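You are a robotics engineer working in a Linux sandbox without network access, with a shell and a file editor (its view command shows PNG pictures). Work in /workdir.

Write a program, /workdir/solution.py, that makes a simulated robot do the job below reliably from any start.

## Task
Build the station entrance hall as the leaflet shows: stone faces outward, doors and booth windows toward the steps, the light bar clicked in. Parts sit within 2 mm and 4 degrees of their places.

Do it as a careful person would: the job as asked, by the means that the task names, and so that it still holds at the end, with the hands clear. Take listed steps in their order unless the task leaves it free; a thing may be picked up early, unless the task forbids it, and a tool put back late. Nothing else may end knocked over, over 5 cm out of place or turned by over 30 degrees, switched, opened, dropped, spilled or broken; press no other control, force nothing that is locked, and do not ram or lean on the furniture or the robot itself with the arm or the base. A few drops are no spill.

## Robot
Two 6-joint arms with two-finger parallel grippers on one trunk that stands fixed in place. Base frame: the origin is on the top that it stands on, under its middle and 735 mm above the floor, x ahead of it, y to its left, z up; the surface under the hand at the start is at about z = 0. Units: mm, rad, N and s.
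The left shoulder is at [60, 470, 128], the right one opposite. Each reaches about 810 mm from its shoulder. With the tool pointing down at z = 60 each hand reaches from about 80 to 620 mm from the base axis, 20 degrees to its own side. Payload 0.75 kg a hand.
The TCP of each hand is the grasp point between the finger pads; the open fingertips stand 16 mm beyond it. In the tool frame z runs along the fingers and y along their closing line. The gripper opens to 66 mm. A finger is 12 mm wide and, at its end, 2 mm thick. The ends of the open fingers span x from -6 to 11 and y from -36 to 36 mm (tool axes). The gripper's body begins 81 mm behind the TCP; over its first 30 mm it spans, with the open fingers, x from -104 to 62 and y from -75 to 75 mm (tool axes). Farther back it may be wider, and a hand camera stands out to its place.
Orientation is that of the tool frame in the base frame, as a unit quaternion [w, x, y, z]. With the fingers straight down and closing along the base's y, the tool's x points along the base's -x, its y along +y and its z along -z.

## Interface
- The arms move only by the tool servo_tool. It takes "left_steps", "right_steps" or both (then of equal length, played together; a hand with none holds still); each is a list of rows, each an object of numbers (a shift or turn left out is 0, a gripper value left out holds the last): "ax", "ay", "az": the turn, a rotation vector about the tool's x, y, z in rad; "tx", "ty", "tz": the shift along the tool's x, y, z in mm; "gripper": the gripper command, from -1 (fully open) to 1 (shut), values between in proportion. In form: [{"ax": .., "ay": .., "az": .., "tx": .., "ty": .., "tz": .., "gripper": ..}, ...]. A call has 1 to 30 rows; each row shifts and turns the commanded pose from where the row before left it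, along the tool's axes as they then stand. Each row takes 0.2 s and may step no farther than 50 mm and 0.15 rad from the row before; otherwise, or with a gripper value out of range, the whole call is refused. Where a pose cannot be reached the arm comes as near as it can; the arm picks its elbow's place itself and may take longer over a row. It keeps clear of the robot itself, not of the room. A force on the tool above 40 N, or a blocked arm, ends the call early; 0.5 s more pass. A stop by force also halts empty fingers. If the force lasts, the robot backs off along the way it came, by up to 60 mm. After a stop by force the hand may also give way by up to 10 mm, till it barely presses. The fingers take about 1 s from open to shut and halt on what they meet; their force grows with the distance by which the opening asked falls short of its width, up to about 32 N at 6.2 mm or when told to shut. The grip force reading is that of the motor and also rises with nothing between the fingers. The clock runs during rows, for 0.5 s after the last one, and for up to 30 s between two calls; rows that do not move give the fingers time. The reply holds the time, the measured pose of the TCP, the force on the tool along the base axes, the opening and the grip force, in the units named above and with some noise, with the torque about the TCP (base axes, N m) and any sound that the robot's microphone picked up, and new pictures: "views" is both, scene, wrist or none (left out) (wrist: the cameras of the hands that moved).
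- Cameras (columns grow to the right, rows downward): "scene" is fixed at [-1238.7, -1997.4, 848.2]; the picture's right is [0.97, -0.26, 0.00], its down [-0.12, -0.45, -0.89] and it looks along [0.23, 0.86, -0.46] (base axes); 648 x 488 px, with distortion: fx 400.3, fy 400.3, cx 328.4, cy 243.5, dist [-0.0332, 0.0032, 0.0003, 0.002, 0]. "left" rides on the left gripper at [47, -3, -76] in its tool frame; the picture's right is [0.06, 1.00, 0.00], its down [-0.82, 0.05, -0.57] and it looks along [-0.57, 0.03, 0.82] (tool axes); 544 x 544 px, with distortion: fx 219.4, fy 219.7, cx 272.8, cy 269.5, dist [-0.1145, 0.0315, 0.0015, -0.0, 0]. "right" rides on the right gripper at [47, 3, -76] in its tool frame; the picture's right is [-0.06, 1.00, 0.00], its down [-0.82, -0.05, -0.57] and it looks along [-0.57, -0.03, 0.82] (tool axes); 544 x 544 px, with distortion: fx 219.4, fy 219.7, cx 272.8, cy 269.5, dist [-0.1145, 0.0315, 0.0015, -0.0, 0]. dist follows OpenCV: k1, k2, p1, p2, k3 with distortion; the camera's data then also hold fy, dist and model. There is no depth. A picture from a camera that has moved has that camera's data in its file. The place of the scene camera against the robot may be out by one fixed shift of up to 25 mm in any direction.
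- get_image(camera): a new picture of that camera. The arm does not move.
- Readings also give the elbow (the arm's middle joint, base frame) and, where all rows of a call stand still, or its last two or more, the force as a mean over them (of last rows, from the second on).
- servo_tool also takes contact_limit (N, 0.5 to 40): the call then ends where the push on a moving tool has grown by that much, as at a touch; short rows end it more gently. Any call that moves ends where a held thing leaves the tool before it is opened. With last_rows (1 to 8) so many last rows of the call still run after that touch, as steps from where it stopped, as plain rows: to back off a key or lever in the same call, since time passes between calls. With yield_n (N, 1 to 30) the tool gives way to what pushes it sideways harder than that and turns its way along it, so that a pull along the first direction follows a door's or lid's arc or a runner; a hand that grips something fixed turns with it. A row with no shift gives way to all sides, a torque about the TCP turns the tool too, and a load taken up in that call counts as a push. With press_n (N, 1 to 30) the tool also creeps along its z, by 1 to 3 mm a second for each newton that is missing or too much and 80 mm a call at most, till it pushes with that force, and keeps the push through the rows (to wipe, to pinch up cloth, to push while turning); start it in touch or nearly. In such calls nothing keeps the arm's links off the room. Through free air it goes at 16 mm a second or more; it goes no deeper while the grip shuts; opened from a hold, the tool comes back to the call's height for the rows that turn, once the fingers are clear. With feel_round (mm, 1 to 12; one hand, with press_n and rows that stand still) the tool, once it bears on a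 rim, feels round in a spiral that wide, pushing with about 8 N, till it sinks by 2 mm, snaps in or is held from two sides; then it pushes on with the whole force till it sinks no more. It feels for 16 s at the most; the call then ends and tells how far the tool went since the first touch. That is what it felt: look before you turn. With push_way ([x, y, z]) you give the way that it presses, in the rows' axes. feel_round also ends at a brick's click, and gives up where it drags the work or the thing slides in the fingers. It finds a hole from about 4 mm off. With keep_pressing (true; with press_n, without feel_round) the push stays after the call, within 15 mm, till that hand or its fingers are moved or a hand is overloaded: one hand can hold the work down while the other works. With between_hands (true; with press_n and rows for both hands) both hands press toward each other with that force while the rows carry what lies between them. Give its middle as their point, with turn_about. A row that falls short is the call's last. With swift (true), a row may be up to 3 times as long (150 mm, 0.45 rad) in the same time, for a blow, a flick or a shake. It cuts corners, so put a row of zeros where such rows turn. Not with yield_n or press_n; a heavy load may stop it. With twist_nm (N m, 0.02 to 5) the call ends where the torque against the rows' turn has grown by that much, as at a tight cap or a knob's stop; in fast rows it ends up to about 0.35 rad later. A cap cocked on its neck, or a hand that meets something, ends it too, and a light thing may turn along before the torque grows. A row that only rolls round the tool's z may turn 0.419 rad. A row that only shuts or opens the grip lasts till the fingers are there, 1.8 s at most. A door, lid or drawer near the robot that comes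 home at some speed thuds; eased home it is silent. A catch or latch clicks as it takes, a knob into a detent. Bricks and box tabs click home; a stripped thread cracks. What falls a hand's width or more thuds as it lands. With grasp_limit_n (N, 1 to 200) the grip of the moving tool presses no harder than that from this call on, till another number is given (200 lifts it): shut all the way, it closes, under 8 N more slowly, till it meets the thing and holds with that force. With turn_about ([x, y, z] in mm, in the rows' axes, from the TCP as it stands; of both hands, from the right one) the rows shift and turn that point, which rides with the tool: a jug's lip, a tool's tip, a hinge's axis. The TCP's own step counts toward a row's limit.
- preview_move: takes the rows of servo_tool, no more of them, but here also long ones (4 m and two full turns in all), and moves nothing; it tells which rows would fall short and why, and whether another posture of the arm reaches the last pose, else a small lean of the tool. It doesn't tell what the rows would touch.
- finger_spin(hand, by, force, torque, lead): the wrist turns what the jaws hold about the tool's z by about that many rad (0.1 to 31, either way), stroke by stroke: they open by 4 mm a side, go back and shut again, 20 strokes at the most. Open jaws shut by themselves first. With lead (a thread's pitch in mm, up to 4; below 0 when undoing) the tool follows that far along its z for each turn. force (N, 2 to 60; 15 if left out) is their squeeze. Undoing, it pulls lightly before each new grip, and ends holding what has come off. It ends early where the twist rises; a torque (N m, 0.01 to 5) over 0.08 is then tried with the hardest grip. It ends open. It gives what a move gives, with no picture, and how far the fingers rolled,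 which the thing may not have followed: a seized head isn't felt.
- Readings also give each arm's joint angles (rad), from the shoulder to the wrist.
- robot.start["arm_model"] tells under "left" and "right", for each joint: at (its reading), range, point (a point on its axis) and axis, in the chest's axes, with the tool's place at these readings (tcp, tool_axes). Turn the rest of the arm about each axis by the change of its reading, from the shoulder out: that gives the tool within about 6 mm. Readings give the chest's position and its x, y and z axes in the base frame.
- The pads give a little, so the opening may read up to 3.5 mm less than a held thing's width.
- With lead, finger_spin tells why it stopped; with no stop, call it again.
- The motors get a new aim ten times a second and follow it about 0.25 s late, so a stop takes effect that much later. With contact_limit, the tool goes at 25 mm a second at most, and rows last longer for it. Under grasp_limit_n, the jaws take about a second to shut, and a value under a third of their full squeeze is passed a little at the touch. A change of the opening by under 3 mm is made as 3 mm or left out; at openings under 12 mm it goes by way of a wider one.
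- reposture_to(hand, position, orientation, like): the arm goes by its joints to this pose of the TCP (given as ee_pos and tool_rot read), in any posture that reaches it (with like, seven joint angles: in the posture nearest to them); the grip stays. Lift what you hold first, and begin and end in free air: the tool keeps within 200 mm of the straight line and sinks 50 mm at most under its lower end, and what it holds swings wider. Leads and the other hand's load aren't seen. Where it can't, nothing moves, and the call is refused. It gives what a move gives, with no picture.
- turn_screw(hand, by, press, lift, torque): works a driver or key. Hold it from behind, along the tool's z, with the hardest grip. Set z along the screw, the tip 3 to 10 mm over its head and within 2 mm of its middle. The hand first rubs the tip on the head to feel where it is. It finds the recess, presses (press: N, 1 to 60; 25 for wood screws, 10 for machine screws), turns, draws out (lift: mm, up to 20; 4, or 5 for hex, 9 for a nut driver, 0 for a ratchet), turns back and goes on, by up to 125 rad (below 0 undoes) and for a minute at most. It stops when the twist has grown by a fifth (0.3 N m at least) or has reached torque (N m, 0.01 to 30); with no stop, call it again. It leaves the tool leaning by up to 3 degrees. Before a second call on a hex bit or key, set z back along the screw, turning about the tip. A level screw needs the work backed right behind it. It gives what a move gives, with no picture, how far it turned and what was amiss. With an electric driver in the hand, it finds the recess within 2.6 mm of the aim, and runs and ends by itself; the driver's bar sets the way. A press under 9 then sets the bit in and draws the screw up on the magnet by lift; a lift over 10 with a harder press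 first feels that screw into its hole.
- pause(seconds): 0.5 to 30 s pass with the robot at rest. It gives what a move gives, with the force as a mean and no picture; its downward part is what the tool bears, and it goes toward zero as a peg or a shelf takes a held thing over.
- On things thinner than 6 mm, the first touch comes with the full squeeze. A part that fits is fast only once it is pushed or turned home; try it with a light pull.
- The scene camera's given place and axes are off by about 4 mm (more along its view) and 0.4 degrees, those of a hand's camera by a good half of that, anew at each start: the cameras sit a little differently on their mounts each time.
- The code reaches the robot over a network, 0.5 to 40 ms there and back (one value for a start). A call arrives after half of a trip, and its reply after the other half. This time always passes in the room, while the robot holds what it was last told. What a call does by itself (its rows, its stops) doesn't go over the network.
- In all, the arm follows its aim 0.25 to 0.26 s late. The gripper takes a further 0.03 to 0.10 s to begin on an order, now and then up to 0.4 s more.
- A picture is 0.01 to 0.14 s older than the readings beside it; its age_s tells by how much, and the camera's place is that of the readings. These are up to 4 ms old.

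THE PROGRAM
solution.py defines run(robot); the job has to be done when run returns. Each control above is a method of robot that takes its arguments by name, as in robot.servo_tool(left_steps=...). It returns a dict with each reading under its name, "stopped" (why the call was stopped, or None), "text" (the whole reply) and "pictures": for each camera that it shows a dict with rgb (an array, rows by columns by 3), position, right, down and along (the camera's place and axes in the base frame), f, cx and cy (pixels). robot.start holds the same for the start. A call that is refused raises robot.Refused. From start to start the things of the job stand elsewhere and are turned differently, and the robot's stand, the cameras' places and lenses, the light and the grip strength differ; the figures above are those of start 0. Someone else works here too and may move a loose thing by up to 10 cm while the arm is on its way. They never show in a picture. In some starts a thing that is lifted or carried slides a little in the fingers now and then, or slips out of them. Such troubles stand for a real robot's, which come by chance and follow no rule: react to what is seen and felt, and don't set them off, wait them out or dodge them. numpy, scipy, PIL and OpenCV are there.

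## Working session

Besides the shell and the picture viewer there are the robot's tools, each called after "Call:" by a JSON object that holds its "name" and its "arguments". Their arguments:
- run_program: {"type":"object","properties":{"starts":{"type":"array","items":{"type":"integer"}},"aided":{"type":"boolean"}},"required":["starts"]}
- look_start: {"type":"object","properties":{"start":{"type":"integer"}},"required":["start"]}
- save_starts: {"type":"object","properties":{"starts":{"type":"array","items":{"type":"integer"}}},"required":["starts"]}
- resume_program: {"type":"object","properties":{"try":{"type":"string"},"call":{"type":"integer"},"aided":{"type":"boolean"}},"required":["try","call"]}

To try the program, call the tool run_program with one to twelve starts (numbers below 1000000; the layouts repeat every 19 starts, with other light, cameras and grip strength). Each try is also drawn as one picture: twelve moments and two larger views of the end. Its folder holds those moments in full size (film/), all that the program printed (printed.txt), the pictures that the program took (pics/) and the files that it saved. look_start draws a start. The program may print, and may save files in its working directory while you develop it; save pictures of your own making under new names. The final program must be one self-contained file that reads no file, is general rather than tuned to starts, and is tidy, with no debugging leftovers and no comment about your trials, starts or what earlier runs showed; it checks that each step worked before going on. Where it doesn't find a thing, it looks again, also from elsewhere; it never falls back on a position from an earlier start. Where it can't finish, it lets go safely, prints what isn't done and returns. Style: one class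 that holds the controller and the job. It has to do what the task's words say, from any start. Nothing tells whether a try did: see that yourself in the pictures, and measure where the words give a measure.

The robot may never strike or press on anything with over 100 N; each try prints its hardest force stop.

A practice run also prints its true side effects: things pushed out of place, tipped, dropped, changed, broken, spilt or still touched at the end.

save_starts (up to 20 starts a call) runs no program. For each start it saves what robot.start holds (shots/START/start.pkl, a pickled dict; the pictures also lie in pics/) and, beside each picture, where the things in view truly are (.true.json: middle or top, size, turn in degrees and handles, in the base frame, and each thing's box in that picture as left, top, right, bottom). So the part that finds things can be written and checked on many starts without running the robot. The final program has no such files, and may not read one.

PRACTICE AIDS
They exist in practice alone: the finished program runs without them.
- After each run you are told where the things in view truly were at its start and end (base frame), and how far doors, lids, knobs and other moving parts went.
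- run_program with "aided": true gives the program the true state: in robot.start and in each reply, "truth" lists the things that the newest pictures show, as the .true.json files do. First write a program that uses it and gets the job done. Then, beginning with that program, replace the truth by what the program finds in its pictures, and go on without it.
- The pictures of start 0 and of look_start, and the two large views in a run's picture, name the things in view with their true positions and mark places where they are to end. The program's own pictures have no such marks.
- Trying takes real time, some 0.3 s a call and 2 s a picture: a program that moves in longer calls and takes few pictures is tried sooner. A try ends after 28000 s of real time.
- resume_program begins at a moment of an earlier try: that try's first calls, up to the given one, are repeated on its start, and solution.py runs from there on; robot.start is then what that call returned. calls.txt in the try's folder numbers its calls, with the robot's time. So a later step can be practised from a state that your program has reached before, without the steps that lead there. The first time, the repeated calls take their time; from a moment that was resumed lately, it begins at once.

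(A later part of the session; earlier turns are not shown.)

View /workdir/tmp/m.png

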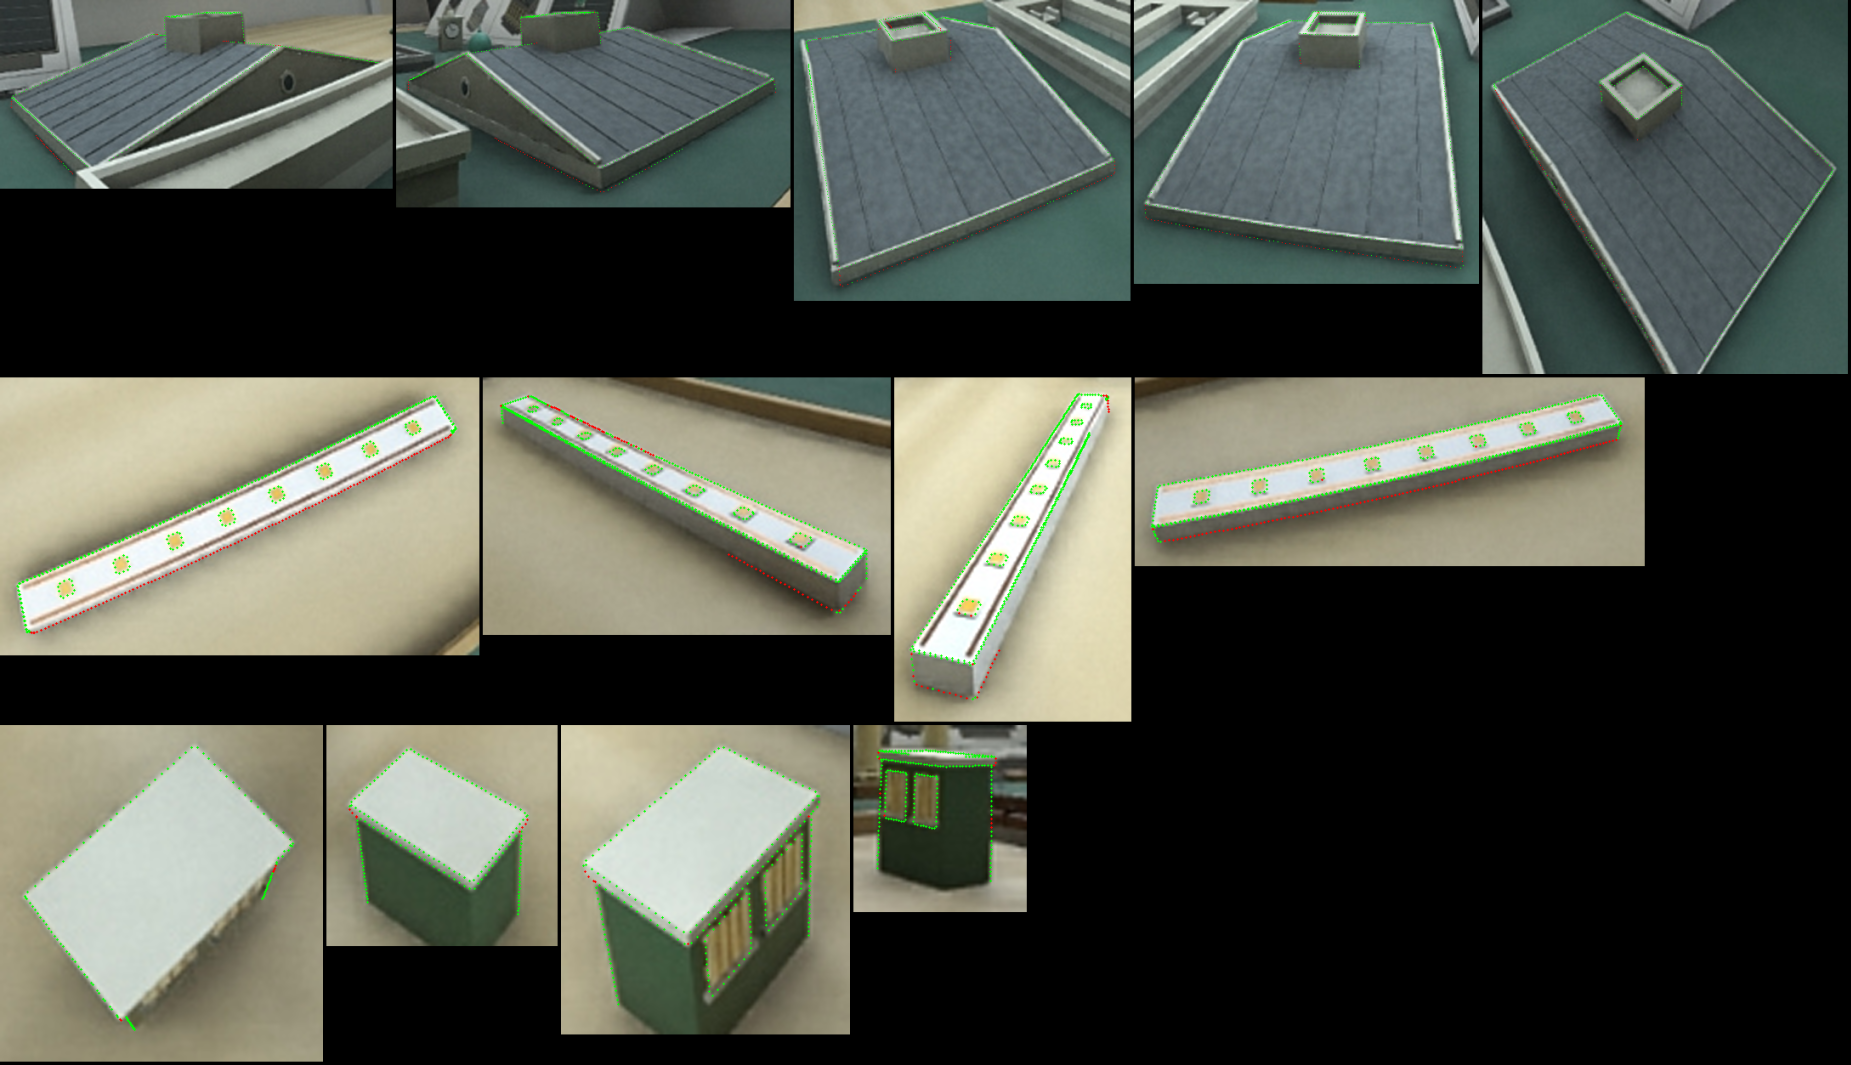

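```bash
cd /workdir; wc -l src/*.py dev/*.py
```

```text
   144 src/a_geometry.py
   142 src/b_shapes.py
   117 src/c_parts.py
    68 src/c_steps.py
   142 src/d_vision.py
   155 src/d_vision2.py
   204 src/e_control.py
   103 src/f_plan.py
   144 src/g_find.py
   122 src/h_survey.py
   244 src/i_handle.py
    58 src/j_job.py
     9 dev/data.py
    52 dev/ex.py
    32 dev/geo.py
   151 dev/harness.py
    20 dev/kin.py
    99 dev/lab.py
    19 dev/parts.py
   110 dev/shapes.py
     4 dev/sub.py
    25 dev/survey_probe.py
  2164 total
```

```bash
cd /workdir; cat src/a_geometry.py src/b_shapes.py src/c_parts.py src/c_steps.py
```

```text
"""Builds the model station entrance hall with two soft arms and their hand cameras.

The parts are known by their shapes and are found by fitting these shapes to the
pictures. The base plate anchors the frame in which the arms are calibrated.
"""
from itertools import islice, product
from types import SimpleNamespace as Record

import cv2
import numpy as np
from scipy.spatial import ConvexHull
from scipy.spatial.transform import Rotation

# ------------------------------------------------------------------ geometry

DEG = np.pi / 180
X, Y, Z = np.eye(3)


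def frame(p=(0, 0, 0), R=np.eye(3)):
    T = np.eye(4)
    T[:3, :3], T[:3, 3] = R, p
    return T


def inverse(T):
    return frame(-T[:3, 3] @ T[:3, :3], T[:3, :3].T)


def carry(T, points):
    return np.asarray(points) @ T[:3, :3].T + T[:3, 3]


def skew(v):
    return np.array([[0, -v[2], v[1]], [v[2], 0, -v[0]], [-v[1], v[0], 0]])


def spin(v):
    """The rotation matrix of a rotation vector."""
    angle = np.sqrt(np.dot(v, v)) + 1e-12
    K = skew(v) / angle
    return np.eye(3) + np.sin(angle) * K + (1 - np.cos(angle)) * K @ K


def nudge(T, x):
    """T shifted by x[:3] and turned about its own origin by x[3:], in world axes."""
    return frame(T[:3, 3] + x[:3], spin(x[3:]) @ T[:3, :3])


def offset(A, B):
    """The nudge that takes B to A."""
    return np.r_[A[:3, 3] - B[:3, 3], Rotation.from_matrix(A[:3, :3] @ B[:3, :3].T).as_rotvec()]


def shifted(T, v):
    return frame(T[:3, 3] + v, T[:3, :3])


def upright(x, y, z, yaw=0):
    return frame((x, y, z), spin(Z * yaw))


def heading(T):
    return np.arctan2(T[1, 0], T[0, 0])


def nearness(points, places):
    """Each point's distance from the nearest of the places, as seen from above."""
    gaps = np.asarray(points)[..., None, :2] - np.reshape(places, (-1, 3))[:, :2]
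    return np.linalg.norm(gaps, axis=-1).min(-1, initial=np.inf)


def tightness(mm, degrees):
    """The information matrix of a pose that is known to within these spreads."""
    return np.diag(np.r_[np.ones(3) / mm, np.ones(3) / degrees / DEG] ** 2)


def downward(yaw, pitch=0):
    """A tool that points down, its camera on the side opposite to yaw, leaning toward yaw."""
    return spin(Z * yaw) @ spin(-Y * pitch) @ np.diag([-1.0, 1, -1])


# ---------------------------------------------------------------- kinematics

HANDS = ('right', 'left')
SHOULDER = {'left': np.array([60, 470, 128.0]), 'right': np.array([60, -470, 128.0])}
JOINT_SIGNS = {'left': np.array([-1, 1, 1, -1, 1, -1]), 'right': np.ones(6)}
UPPER_ARM, FOREARM, HAND = np.array([59.75, 0, 300.03]), 300.0, 199.73
JOINT_LOW = np.array([-2.6, -1.2, 0.36, -2.9, 0.2, -3.0])
JOINT_HIGH = np.array([2.6, 1.2, 2.9, 2.9, 2.15, 3.0])
LINK_WEIGHTS = (7.8, 8.8, 8.8)
FRICTION_MIDDLE = np.array([0, -0.35, 0.25, 0, 0, 0]) * DEG
FRICTION_BAND = np.array([0.28, 0.65, 0.5, 0.25, 0.25, 0.3]) * DEG


def chain(hand, q):
    """The tool's pose, and a point on and the direction of each joint's axis."""
    R1 = spin(Z * q[0])
    R2 = R1 @ spin(Y * q[1])
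    R3 = R2 @ spin(Y * q[2])
    R4 = R3 @ spin(Z * q[3])
    R6 = R4 @ spin(Y * q[4]) @ spin(Z * q[5])
    shoulder = SHOULDER[hand]
    elbow = shoulder + R2 @ UPPER_ARM
    wrist = elbow + R3[:, 2] * FOREARM
    return (frame(wrist + R6[:, 2] * HAND, R6),
            np.array([shoulder, shoulder, elbow, wrist, wrist, wrist]),
            np.array([Z, R1[:, 1], R1[:, 1], R3[:, 2], R4[:, 1], R6[:, 2]]))


def jacobian(points, axes, at):
    return np.vstack([np.cross(axes, at - points).T, axes.T])


def joints_of(hand, T):
    """The elbow-up joint angles of a tool pose, or None beyond the arm's length."""
    w = T[:3, 3] - HAND * T[:3, 2] - SHOULDER[hand]
    upper, crook = np.linalg.norm(UPPER_ARM), np.arctan2(UPPER_ARM[0], UPPER_ARM[2])
    c = (w @ w - upper ** 2 - FOREARM ** 2) / (2 * upper * FOREARM)
    if abs(c) > 1:
        return None
    bend = np.arccos(c)
    q1 = np.arctan2(w[1], w[0])
    q2 = (np.arctan2(np.hypot(w[0], w[1]), w[2]) - crook
          - np.arctan2(FOREARM * np.sin(bend), upper + FOREARM * c))
    M = (spin(Z * q1) @ spin(Y * (q2 + bend + crook))).T @ T[:3, :3]
    return np.array([q1, q2, bend + crook, np.arctan2(M[1, 2], M[0, 2]),
                     np.arccos(np.clip(M[2, 2], -1, 1)), np.arctan2(M[2, 1], -M[2, 0])])


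def inward(hand, T):
    """The level direction from a pose to the arm's shoulder."""
    way = (SHOULDER[hand] - T[:3, 3]) * (1, 1, 0)
    return way / np.linalg.norm(way)


def gravity_torques(hand, q):
    T, points, axes = chain(hand, q)
    centres = ((points[1] + points[2]) / 2, (points[2] + points[3]) / 2, points[3] + T[:3, 2] * 100)
    levers = np.cross(Z, axes)
    return sum(weight / 1000 * ((points - centre) * levers).sum(1) * (np.arange(6) <= last)
                for weight, centre, last in zip(LINK_WEIGHTS, centres, (1, 2, 5)))


# -------------------------------------------------------------------- shapes

(ANY, HIDDEN, MAT, TABLE, PLY, PAVING, PIT, STONE, WHITE, CREAM, SAND, SLATE, BROWN, GREEN, TEAL,
 GLASS, LED, ORANGE, DARK, RED) = range(20)
COLOURS = np.array([
    (0, 0, 0), (0, 0, 0), (70, 100, 90), (183, 176, 144), (165, 150, 112), (166, 175, 172),
    (90, 96, 96), (175, 184, 166), (192, 202, 190), (222, 228, 204), (218, 220, 166),
    (98, 112, 116), (105, 76, 58), (85, 132, 96), (85, 150, 136), (48, 58, 60), (239, 239, 228),
    (185, 150, 108), (58, 63, 67), (120, 52, 30)], float)


def box(xs, ys, zs, stuff):
    return np.array(list(product(xs, ys, zs)), float), stuff


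def block(w, d, z0, z1, stuff, x=0, y=0):
    return box((x - w / 2, x + w / 2), (y - d / 2, y + d / 2), (z0, z1), stuff)


def lathe(rings, stuff, n=16):
    a = (np.arange(n) + 0.5) * 2 * np.pi / n
    return np.vstack([np.c_[r * np.cos(a), r * np.sin(a), np.full(n, z)] for r, z in rings]), stuff


def slab(w, d, z0, z1, stuff, holes):
    """A plate with holes (w, d, x, y), cut into boxes."""
    ys = sorted({-d / 2, d / 2} | {y + s * hd / 2 for _, hd, _, y in holes for s in (-1, 1)})
    boxes = []
    for y0, y1 in zip(ys, ys[1:]):
        cuts = [x + s * hw / 2 for hw, hd, x, y in holes for s in (-1, 1)
                if abs((y0 + y1) / 2 - y) < hd / 2]
        xs = [-w / 2] + sorted(cuts) + [w / 2]
        boxes += [box(span, (y0, y1), (z0, z1), stuff) for span in zip(xs[::2], xs[1::2])]
    return boxes


def shape(solids, step=2.5, berth=1):
    """A union of convex solids, with points along its open edges; it needs berth times the usual clearance."""
    planes, starts, stuffs, rows = [], [], [], []
    for corners, stuff in solids:
        hull = ConvexHull(corners)
        faces, face_of = np.unique(hull.equations.round(5), axis=0, return_inverse=True)
        starts.append(len(planes))
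        planes += list(faces)
        stuffs += [stuff] * len(faces)
        for i, k in product(range(len(face_of)), range(3)):
            j = hull.neighbors[i, k]
            if i < j and face_of[i] != face_of[j]:
                a, b = corners[np.delete(hull.simplices[i], k)]
                length = np.linalg.norm(b - a)
                n = max(1, int(length / step))
                rows += [np.r_[a + t * (b - a), (b - a) / n, faces[face_of[i], :3],
                               faces[face_of[j], :3]] for t in (np.arange(n) + 0.5) / n]
    corners = np.vstack([c for c, _ in solids])
    s = Record(planes=np.array(planes, np.float32), starts=np.array(starts), stuffs=np.array(stuffs),
               owner=np.repeat(np.arange(len(starts)), np.diff(np.r_[starts, len(planes)])),
               corners=corners, low=corners.min(0), high=corners.max(0), berth=berth)
    s.middle = (s.low + s.high) / 2
    p, along, n1, n2 = np.split(np.array(rows), 4, 1)
    free = (gap(s, p + 0.15 * (n1 - 0.6 * n2)) > 0) | (gap(s, p + 0.15 * (n2 - 0.6 * n1)) > 0)
    s.points, s.along, s.n1, s.n2 = p[free], along[free], n1[free], n2[free]
    s.box = box(*zip(s.low, s.high), ANY)[0]
    return s


def skin(s, step):
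    """Points on a grid over the shape's surface, with their normals, stuffs and areas."""
    rows = []
    for axis, sign in product(range(3), (-1, 1)):
        counts = np.ceil((s.high - s.low) / step).astype(int)
        counts[axis] = 1
        cell = (s.high - s.low) / counts
        aims = s.low + (np.indices(counts).reshape(3, -1).T + 0.5) * cell
        origin = s.middle + np.eye(3)[axis] * sign * 20000
        rays = (aims - origin) / np.linalg.norm(aims - origin, axis=1, keepdims=True)
        reach, who, stuff, normal = cast([body(s, np.eye(4))], origin, rays)
        k = (who == 0) & (np.abs(normal).argmax(1) == axis)
        area = np.prod(cell) / cell[axis] / np.abs(normal[k, axis])
        rows.append(np.c_[origin + rays[k] * reach[k, None], normal[k], stuff[k], area])
    rows = np.vstack(rows)
    return Record(points=rows[:, :3], normals=rows[:, 3:6], stuffs=rows[:, 6].astype(int), areas=rows[:, 7])


def probes_of(s, step):
    """Points on the shape's faces and edges, about step apart, to test it against others."""
    points = np.vstack([s.corners, s.points, skin(s, step).points])
    return points[np.unique((points / step * 1.3).round(), axis=0, return_index=True)[1]]


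def gap(s, points):
    """A lower bound of each point's distance from the shape; below 0 inside it."""
    heights = points.astype(np.float32) @ s.planes[:, :3].T + s.planes[:, 3]
    return np.maximum.reduceat(heights, s.starts, 1).min(1)


def clearance(clouds, obstacles, cap=30.0):
    """For each cloud of points its least gap from the obstacles, up to cap."""
    least, low, high = np.full(len(clouds), cap), clouds.min(1), clouds.max(1)
    for thing in obstacles:
        s, corners = thing.shape, carry(thing.T, thing.shape.box)
        rows = np.flatnonzero(np.maximum(corners.min(0) - high, low - corners.max(0)).max(1) < least * s.berth)
        local = carry(inverse(thing.T), clouds[rows])
        r, k = np.nonzero(np.maximum(s.low - local, local - s.high).max(2) < least[rows, None] * s.berth)
        np.minimum.at(least, rows[r], gap(s, local[r, k]) / s.berth)
    return least


def cast(bodies, origin, rays):
    """For each unit ray the distance, index, stuff and normal of the body that it meets."""
    n = len(rays)
    reach, who, stuff, normal = np.full(n, np.inf), np.full(n, -1), np.zeros(n, int), np.zeros((n, 3))
    for i, body in enumerate(bodies):
        s, R = body.shape, body.T[:3, :3]
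        o, d = (origin - body.T[:3, 3]) @ R, rays @ R + 1e-9
        a, b = (s.low - o) / d, (s.high - o) / d
        near, far = np.minimum(a, b).max(1), np.maximum(a, b).min(1)
        hits = np.flatnonzero((near <= far) & (far > 0) & (near < reach))
        batch = 1000000 // len(s.planes)
        for k in (hits[j:j + batch] for j in range(0, len(hits), batch)):
            slope = d[k].astype(np.float32) @ s.planes[:, :3].T + 1e-12
            t = -(s.planes[:, :3] @ o + s.planes[:, 3]).astype(np.float32) / slope
            enter = np.where(slope < 0, t, -np.inf)
            inward = np.maximum.reduceat(enter, s.starts, 1)
            outward = np.minimum.reduceat(np.where(slope > 0, t, np.inf), s.starts, 1)
            inward[(inward > outward) | (inward <= 0)] = np.inf
            face = np.where(s.owner == inward.argmin(1)[:, None], enter, -np.inf).argmax(1)
            nearer = inward.min(1) < reach[k]
            k, face = k[nearer], face[nearer]
            reach[k], who[k], stuff[k] = inward.min(1)[nearer], i, s.stuffs[face]
            normal[k] = s.planes[face, :3] @ R.T
    return reach, who, stuff, normal


def shade(stuff, normal):
    return COLOURS[stuff] * (0.55 + 0.45 * np.clip(normal[:, 2], -0.4, 1))[:, None]


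def body(form, T, info=None, **more):
    """A shape in the world; with info, a fit may move it about the pose that it has now."""
    return Record(shape=form, T=T, prior=T, info=info, **more)


# ------------------------------------------------------------ kit and hands
# A part's frame: origin in the middle of its foot, x along it, front toward -y.

MAT_TOP, PLATE_TOP, SOCKET_DEPTH, PLAY = 9.0, 21.0, 5.0, 0.4
COLUMN_XS = [(k - 2.5) * 32.12 for k in range(6)]
SOCKETS = ([(174, 14, 0, 50.1), (174, 14, 0, -14.2), (30, 18, 0, 30)]
           + [(12, 46, s * 80.3, 18) for s in (-1, 1)] + [(36, 14, s * 44.1, 18) for s in (-1, 1)]
           + [(16, 16, x, -48.3) for x in COLUMN_XS])


def prism(outline, ys, stuff):
    return np.array([(x, y, z) for y in ys for x, z in outline], float), stuff


def taper(sections, stuff):
    return np.array([(x, y, z) for z, xs, ys in sections for x in xs for y in ys], float), stuff


def turned(solid, R):
    return solid[0] @ R.T, solid[1]


def wall(length, depth, bays, doors=()):
    """A wall on a plinth, with two rows of windows and a cornice in front."""
    solids = [block(length, depth, 0, 9, STONE), block(length, 6, 9, 100, STONE),
              block(length, 1, 96, 100, STONE, y=-3.4)]
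    for bay in bays:
        solids += [block(16.3, 6.2, 48, 84.5, GLASS, x=bay * 30.6),
                   block(16.3, 6.2, *((9, 37, RED) if bay in doors else (17, 37, GLASS)), x=bay * 30.6)]
    piers = [block(14, 14, 9, 100, STONE, x=s * (length / 2 - 7)) for s in (-1, 1)]
    return solids + piers * (len(bays) > 1)


def dials(radius, proud, stuff):
    ring = [(radius * np.cos(a), 21 + radius * np.sin(a)) for a in np.arange(12) * np.pi / 6]
    dial = prism(ring, (-12 - proud, 12 + proud), stuff)
    return [dial, turned(dial, spin(Z * np.pi / 2))]


def part(name, solids, turns=1, shaded=None):
    """A shape that can be searched for. It looks the same in so many turns about its z.

    Its edges at the height shaded lie in its own shadow and don't show.
    """
    s = shape(solids)
    size = s.high - s.low
    s.name, s.turns = name, turns
    s.skin = skin(s, np.sqrt(size @ np.roll(size, 1) / 130))
    s.probes = probes_of(s, 6)
    shown = s.points[:, 2] != shaded
    s.points, s.along, s.n1, s.n2 = s.points[shown], s.along[shown], s.n1[shown], s.n2[shown]
    return s


PLATE = part('base plate', slab(189, 127, -SOCKET_DEPTH, 0, PAVING,
                                [(w + 2 * PLAY, d + 2 * PLAY, x, y) for w, d, x, y in SOCKETS])
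             + [block(189, 127, MAT_TOP - PLATE_TOP, -SOCKET_DEPTH, PIT)])
COLUMN = part('column', [block(16, 16, 0, 11, SAND), lathe([(6.3, 11), (5.6, 94)], SAND),
                         lathe([(5.6, 94), (7.7, 97)], SAND, 8), block(16, 16, 97, 100, SAND),
                         lathe([(2.2, 100), (2.2, 103), (1.1, 106)], SAND, 8)], 4)
WINDOW_WALL = part('window wall', wall(174, 14, range(-2, 3)), shaded=9)
DOOR_WALL = part('door wall', wall(174, 14, range(-2, 3), (-1, 0, 1)), shaded=9)
SIDE_WALL = part('side wall', wall(46, 12, [0]), shaded=9)
FRAME = part('ceiling frame', slab(187, 125, 17.3, 22.3, WHITE, [(180, 118, 0, 0)])
             + slab(181, 120, 0, 17.3, WHITE, [(148, 50, 0, 19), (148, 16, 0, -30)])
             + [block(14, d, 3, top, WHITE, x, 19 + y) for x in (-67, 67)
                for d, top, y in ((14.5, 6, 0), (2.5, 11.5, -8.5), (2.5, 11.5, 8.5))])
ROOF = part('roof', [prism(((-89.5, 0), (89.5, 0), (-89.5, 5.4), (89.5, 5.4), (0, 29.4)), (-58.5, 58.5), SLATE),
                     block(32, 32, 20, 38, STONE)] + slab(32, 32, 38, 44, STONE, [(25, 25, 0, 0)]), 2)
TURRET = part('turret', [block(24, 24, 0, 33.5, STONE), block(28, 28, 33.5, 36.3, WHITE),
                         lathe([(4, 36.3), (4, 42.5), (2.5, 44)], STONE, 8)]
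              + dials(8.7, 0.2, DARK) + dials(7.5, 0.4, LED), 4)
DOME = part('dome', [lathe([(12, 0), (12, 10.5), (11.3, 14.7), (9.2, 18.4), (6, 21.2), (2, 22.7)], TEAL),
                     lathe([(1.5, 22.7), (0.3, 30)], TEAL, 6), lathe([(4.5, -0.1), (4.5, 1)], DARK, 8)], 8)
BOOTH = part('booth', [block(30, 18, 0, 33.5, GREEN), block(32, 20, 33.5, 36, WHITE)]
             + [block(10.3, 1, 17.6, 31.6, SAND, x=s * 7.3, y=-8.7) for s in (-1, 1)])
BENCH = part('bench', [block(36, 14, 0, 5.6, STONE), block(34.4, 13.5, 5.6, 10.3, BROWN), block(34.4, 2.9, 10.3, 17, BROWN)]
             + [block(1.3, 13.8, 5.6, 12.7, BROWN, x=k * 16.8) for k in (-1, 0, 1)], 2)
BAR = part('light bar', [block(147, 13, 0, 7, PIT), block(147, 13, 7, 7.5, LED)]
           + [block(3.7, 3.7, 7, 7.7, ORANGE, x=(k - 3.5) * 17.2) for k in range(8)], 2)

# The work board in the plate's frame: mat, steps and battens, racks, and the leaflet that leans behind.
RACKS = ([(174, 14, -235, y) for y in (53, -2)] + [(46, 12, x, -57) for x in (-285, -185)]
         + [(16, 16, -135 - 40 * k, -117) for k in range(6)])
MAT_BOARD = shape([block(760, 520, -PLATE_TOP, -13, PLY, y=98), block(752, 512, -13, -12, MAT, y=98)], 20)
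BOARD = [MAT_BOARD,
         shape([taper([(-12, (-72, 72), (-81, -63.5)), (-2, (-72, 72), (-66, -63.5))], PAVING)]
               + [block(114, 8, -12.5, -8, ORANGE, y=y) for y in (-86, 68)]
               + [block(8, 73, -12.5, -8, ORANGE, x, -9) for x in (-99, 99)], 20),
         shape([block(w + 10, d + 10, -12.5, -8, ORANGE, x, y) for w, d, x, y in RACKS], 20),
         shape([taper([(-12, (-212, 212), (160, 310)), (252, (-212, 212), (306, 310))], ANY)], 20)]
ROOM = ([shape([box((-60, 900), (-1200, 1200), (-20, 0), TABLE)], 500),
         shape([lathe([(54, 0), (54, 40), (40, 90)], ANY), lathe([(32, 90), (32, 900)], ANY, 8)], 50)]
        + [shape([(lathe(rings, DARK, 8)[0] + (*SHOULDER[hand][:2], 0), DARK) for rings in (
            [(111, 0), (111, 20)], [(76, 20), (76, 75)], [(60, 75), (60, 170)])], 50, 2) for hand in HANDS])
MAT_EVERYWHERE = shape([box((0, 900), (-1200, 1200), (0, 1), MAT)], 500)
UNSEEN = shape([box((40, 560), (-750, 900), (0, 125), ANY)], 500)

FINGERS = [shape([taper([(z, xs, np.multiply(ys, side)) for z, xs, ys in (
    (16.5, (-3.5, 8.5), (0, 2.5)), (-10, (-12, 16), (0, 11)), (-40, (-23, 26), (3, 28)),
    (-80, (-28, 30), (5, 31)))], HIDDEN)], 4) for side in (-1, 1)]
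PALM = shape([box((-28, 28), (-75, 75), (-115, -72), HIDDEN),
              box((-104, -28), (-22, 22), (-130, -81), HIDDEN),
              box((28, 66), (-24, 24), (-115, -68), HIDDEN),
              box((-35, 35), (-35, 35), (-225, -115), HIDDEN)], 8)
LOWER_ARM = shape([box((-35, 35), (-35, 35), (-FOREARM - 30, 25), HIDDEN)], 15)
for limb, spacing in ((FINGERS[0], 5), (FINGERS[1], 5), (PALM, 11), (LOWER_ARM, 25)):
    limb.probes = probes_of(limb, spacing)


def hand_bodies(T, opening):
    return [body(PALM, T)] + [body(finger, T @ frame(Y * side * opening / 2))
                              for finger, side in zip(FINGERS, (-1, 1))]


def cloud(bodies):
    return np.vstack([carry(b.T, b.shape.probes) for b in bodies])


# ----------------------------------------------------------- grips and steps

FINGER_GAP, HOVER = 6.0, 40.0
PAD = np.mgrid[-3:8.1:1.5, 0:1, 3.5:16:1.5].reshape(3, -1).T
DIAGONALS = ((X + Y) / np.sqrt(2), (X - Y) / np.sqrt(2))
# Where a part may be pinched: point, closing axes, width, the tips' reach past the point, cost.
PINCHES = {
    'bench': [((0, 0, 10), [X], 35, 3.5, 0), ((0, 0, 8), [Y], 14, 2, 2)],
    'booth': [((0, 0, 30), [X], 32, 6, 0), ((0, 0, 30), [Y], 20, 6, 0.5),
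              ((0, 0, 16), [X], 30, 5, 2), ((0, 0, 16), [Y], 18, 5, 2)],
    'window wall': [((0, 0, 92), [Y], 7, 8, 0)],
    'door wall': [((0, 0, 92), [Y], 7, 8, 0)],
    'side wall': [((0, 0, 92), [Y], 7, 8, 0), ((0, 0, 70), [X], 46, 3, 4)],
    'column': [((0, 0, 97), [X, Y], 16, 6, 0), ((0, 0, 65), [X, Y], 12, 6, 4)],
    'ceiling frame': [((0, -14, 12), [Y], 16, 6, 0)],
    'light bar': [((0, 0, 5), [Y], 13, 3, 0)],
    'roof': [((0, 0, 38), [X, Y], 32, 6, 0)],
    'turret': [((0, 0, 30), [X, Y], 28, 6, 0), ((0, 0, 17), [X, Y], 24, 6, 0.5)],
    'dome': [((0, 0, 8), [X, Y, *DIAGONALS], 24, 4, 0)]}


def grips_of(form):
    """The ways to hold a part, the handiest first; hold is the part's pose in the tool's frame."""
    if hasattr(form, 'grips'):
        return form.grips
    grips = []
    for point, axes, width, reach, cost in PINCHES[form.name]:
        opening = min(width + 2 * FINGER_GAP, 66)
        palm, *fingers = (cloud([b]) for b in hand_bodies(frame(), opening))
        pads = np.vstack([PAD + Y * side * (width / 2 - 1.5) for side in (-1, 1)])
        for axis, pitch, side, less in product(axes, np.arange(-180, 180, 10) * DEG, (1, -1), (0, 2.5, 5)):
            along = -spin(axis * pitch) @ Z
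            R = np.c_[np.cross(side * axis, along), side * axis, along]
            G = frame(point - R @ (2.5, 0, 16 - reach + less), R)
            touch = (gap(form, carry(G, pads)) < 0).sum()
            if touch >= 12 and gap(form, carry(G, palm)).min() > 6 and gap(form, carry(G, np.vstack(fingers))).min() > 2:
                grips.append(Record(hold=inverse(G), point=np.array(point), axis=side * axis, width=width,
                                    opening=opening, cost=cost + 3 * min(abs(pitch), 1) ** 2 + 0.6 * less))
    form.grips = sorted(grips, key=lambda grip: grip.cost)
    return form.grips


def step(form, base, x, y, z, yaw=0, depth=SOCKET_DEPTH):
    """A part's place on the part below it; it enters its seat by depth."""
    return Record(form=form, base=base, place=upright(x, y, z, yaw * DEG), depth=depth)


STEPS = ([step(BENCH, PLATE, x, 18, -5) for x in (44.1, -44.1)]
         + [step(BOOTH, PLATE, 0, 30, -5), step(WINDOW_WALL, PLATE, 0, 50.1, -5, 180),
            step(SIDE_WALL, PLATE, -80.3, 18, -5, -90), step(SIDE_WALL, PLATE, 80.3, 18, -5, 90),
            step(DOOR_WALL, PLATE, 0, -14.2, -5)]
         + [step(COLUMN, PLATE, x, -48.3, -5) for x in COLUMN_XS[::-1]]
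         + [step(FRAME, PLATE, 0, 0, 95, depth=6), step(BAR, FRAME, 0, 19, 6, depth=11.3),
            step(ROOF, FRAME, 0, 0, 17.3), step(TURRET, ROOF, 0, 0, 38, depth=6),
            step(DOME, TURRET, 0, 0, 36.3, depth=7.7)])


def turns_of(form, T):
    return [T @ upright(0, 0, 0, 2 * np.pi * k / form.turns) for k in range(form.turns)]


def misfit(form, T, goal):
    """How far a part's foot is beside its goal at most, how far above it, and its tilt in degrees."""
    foot = form.box[::2] * (1, 1, 0) * (form is not DOME)
    way = carry(T, foot) - carry(goal, foot)
    return np.abs(way @ goal[:3, :2]).max(), way[:, 2].max(), np.arccos(min(T[:3, 2] @ goal[:3, 2], 1)) / DEG
```

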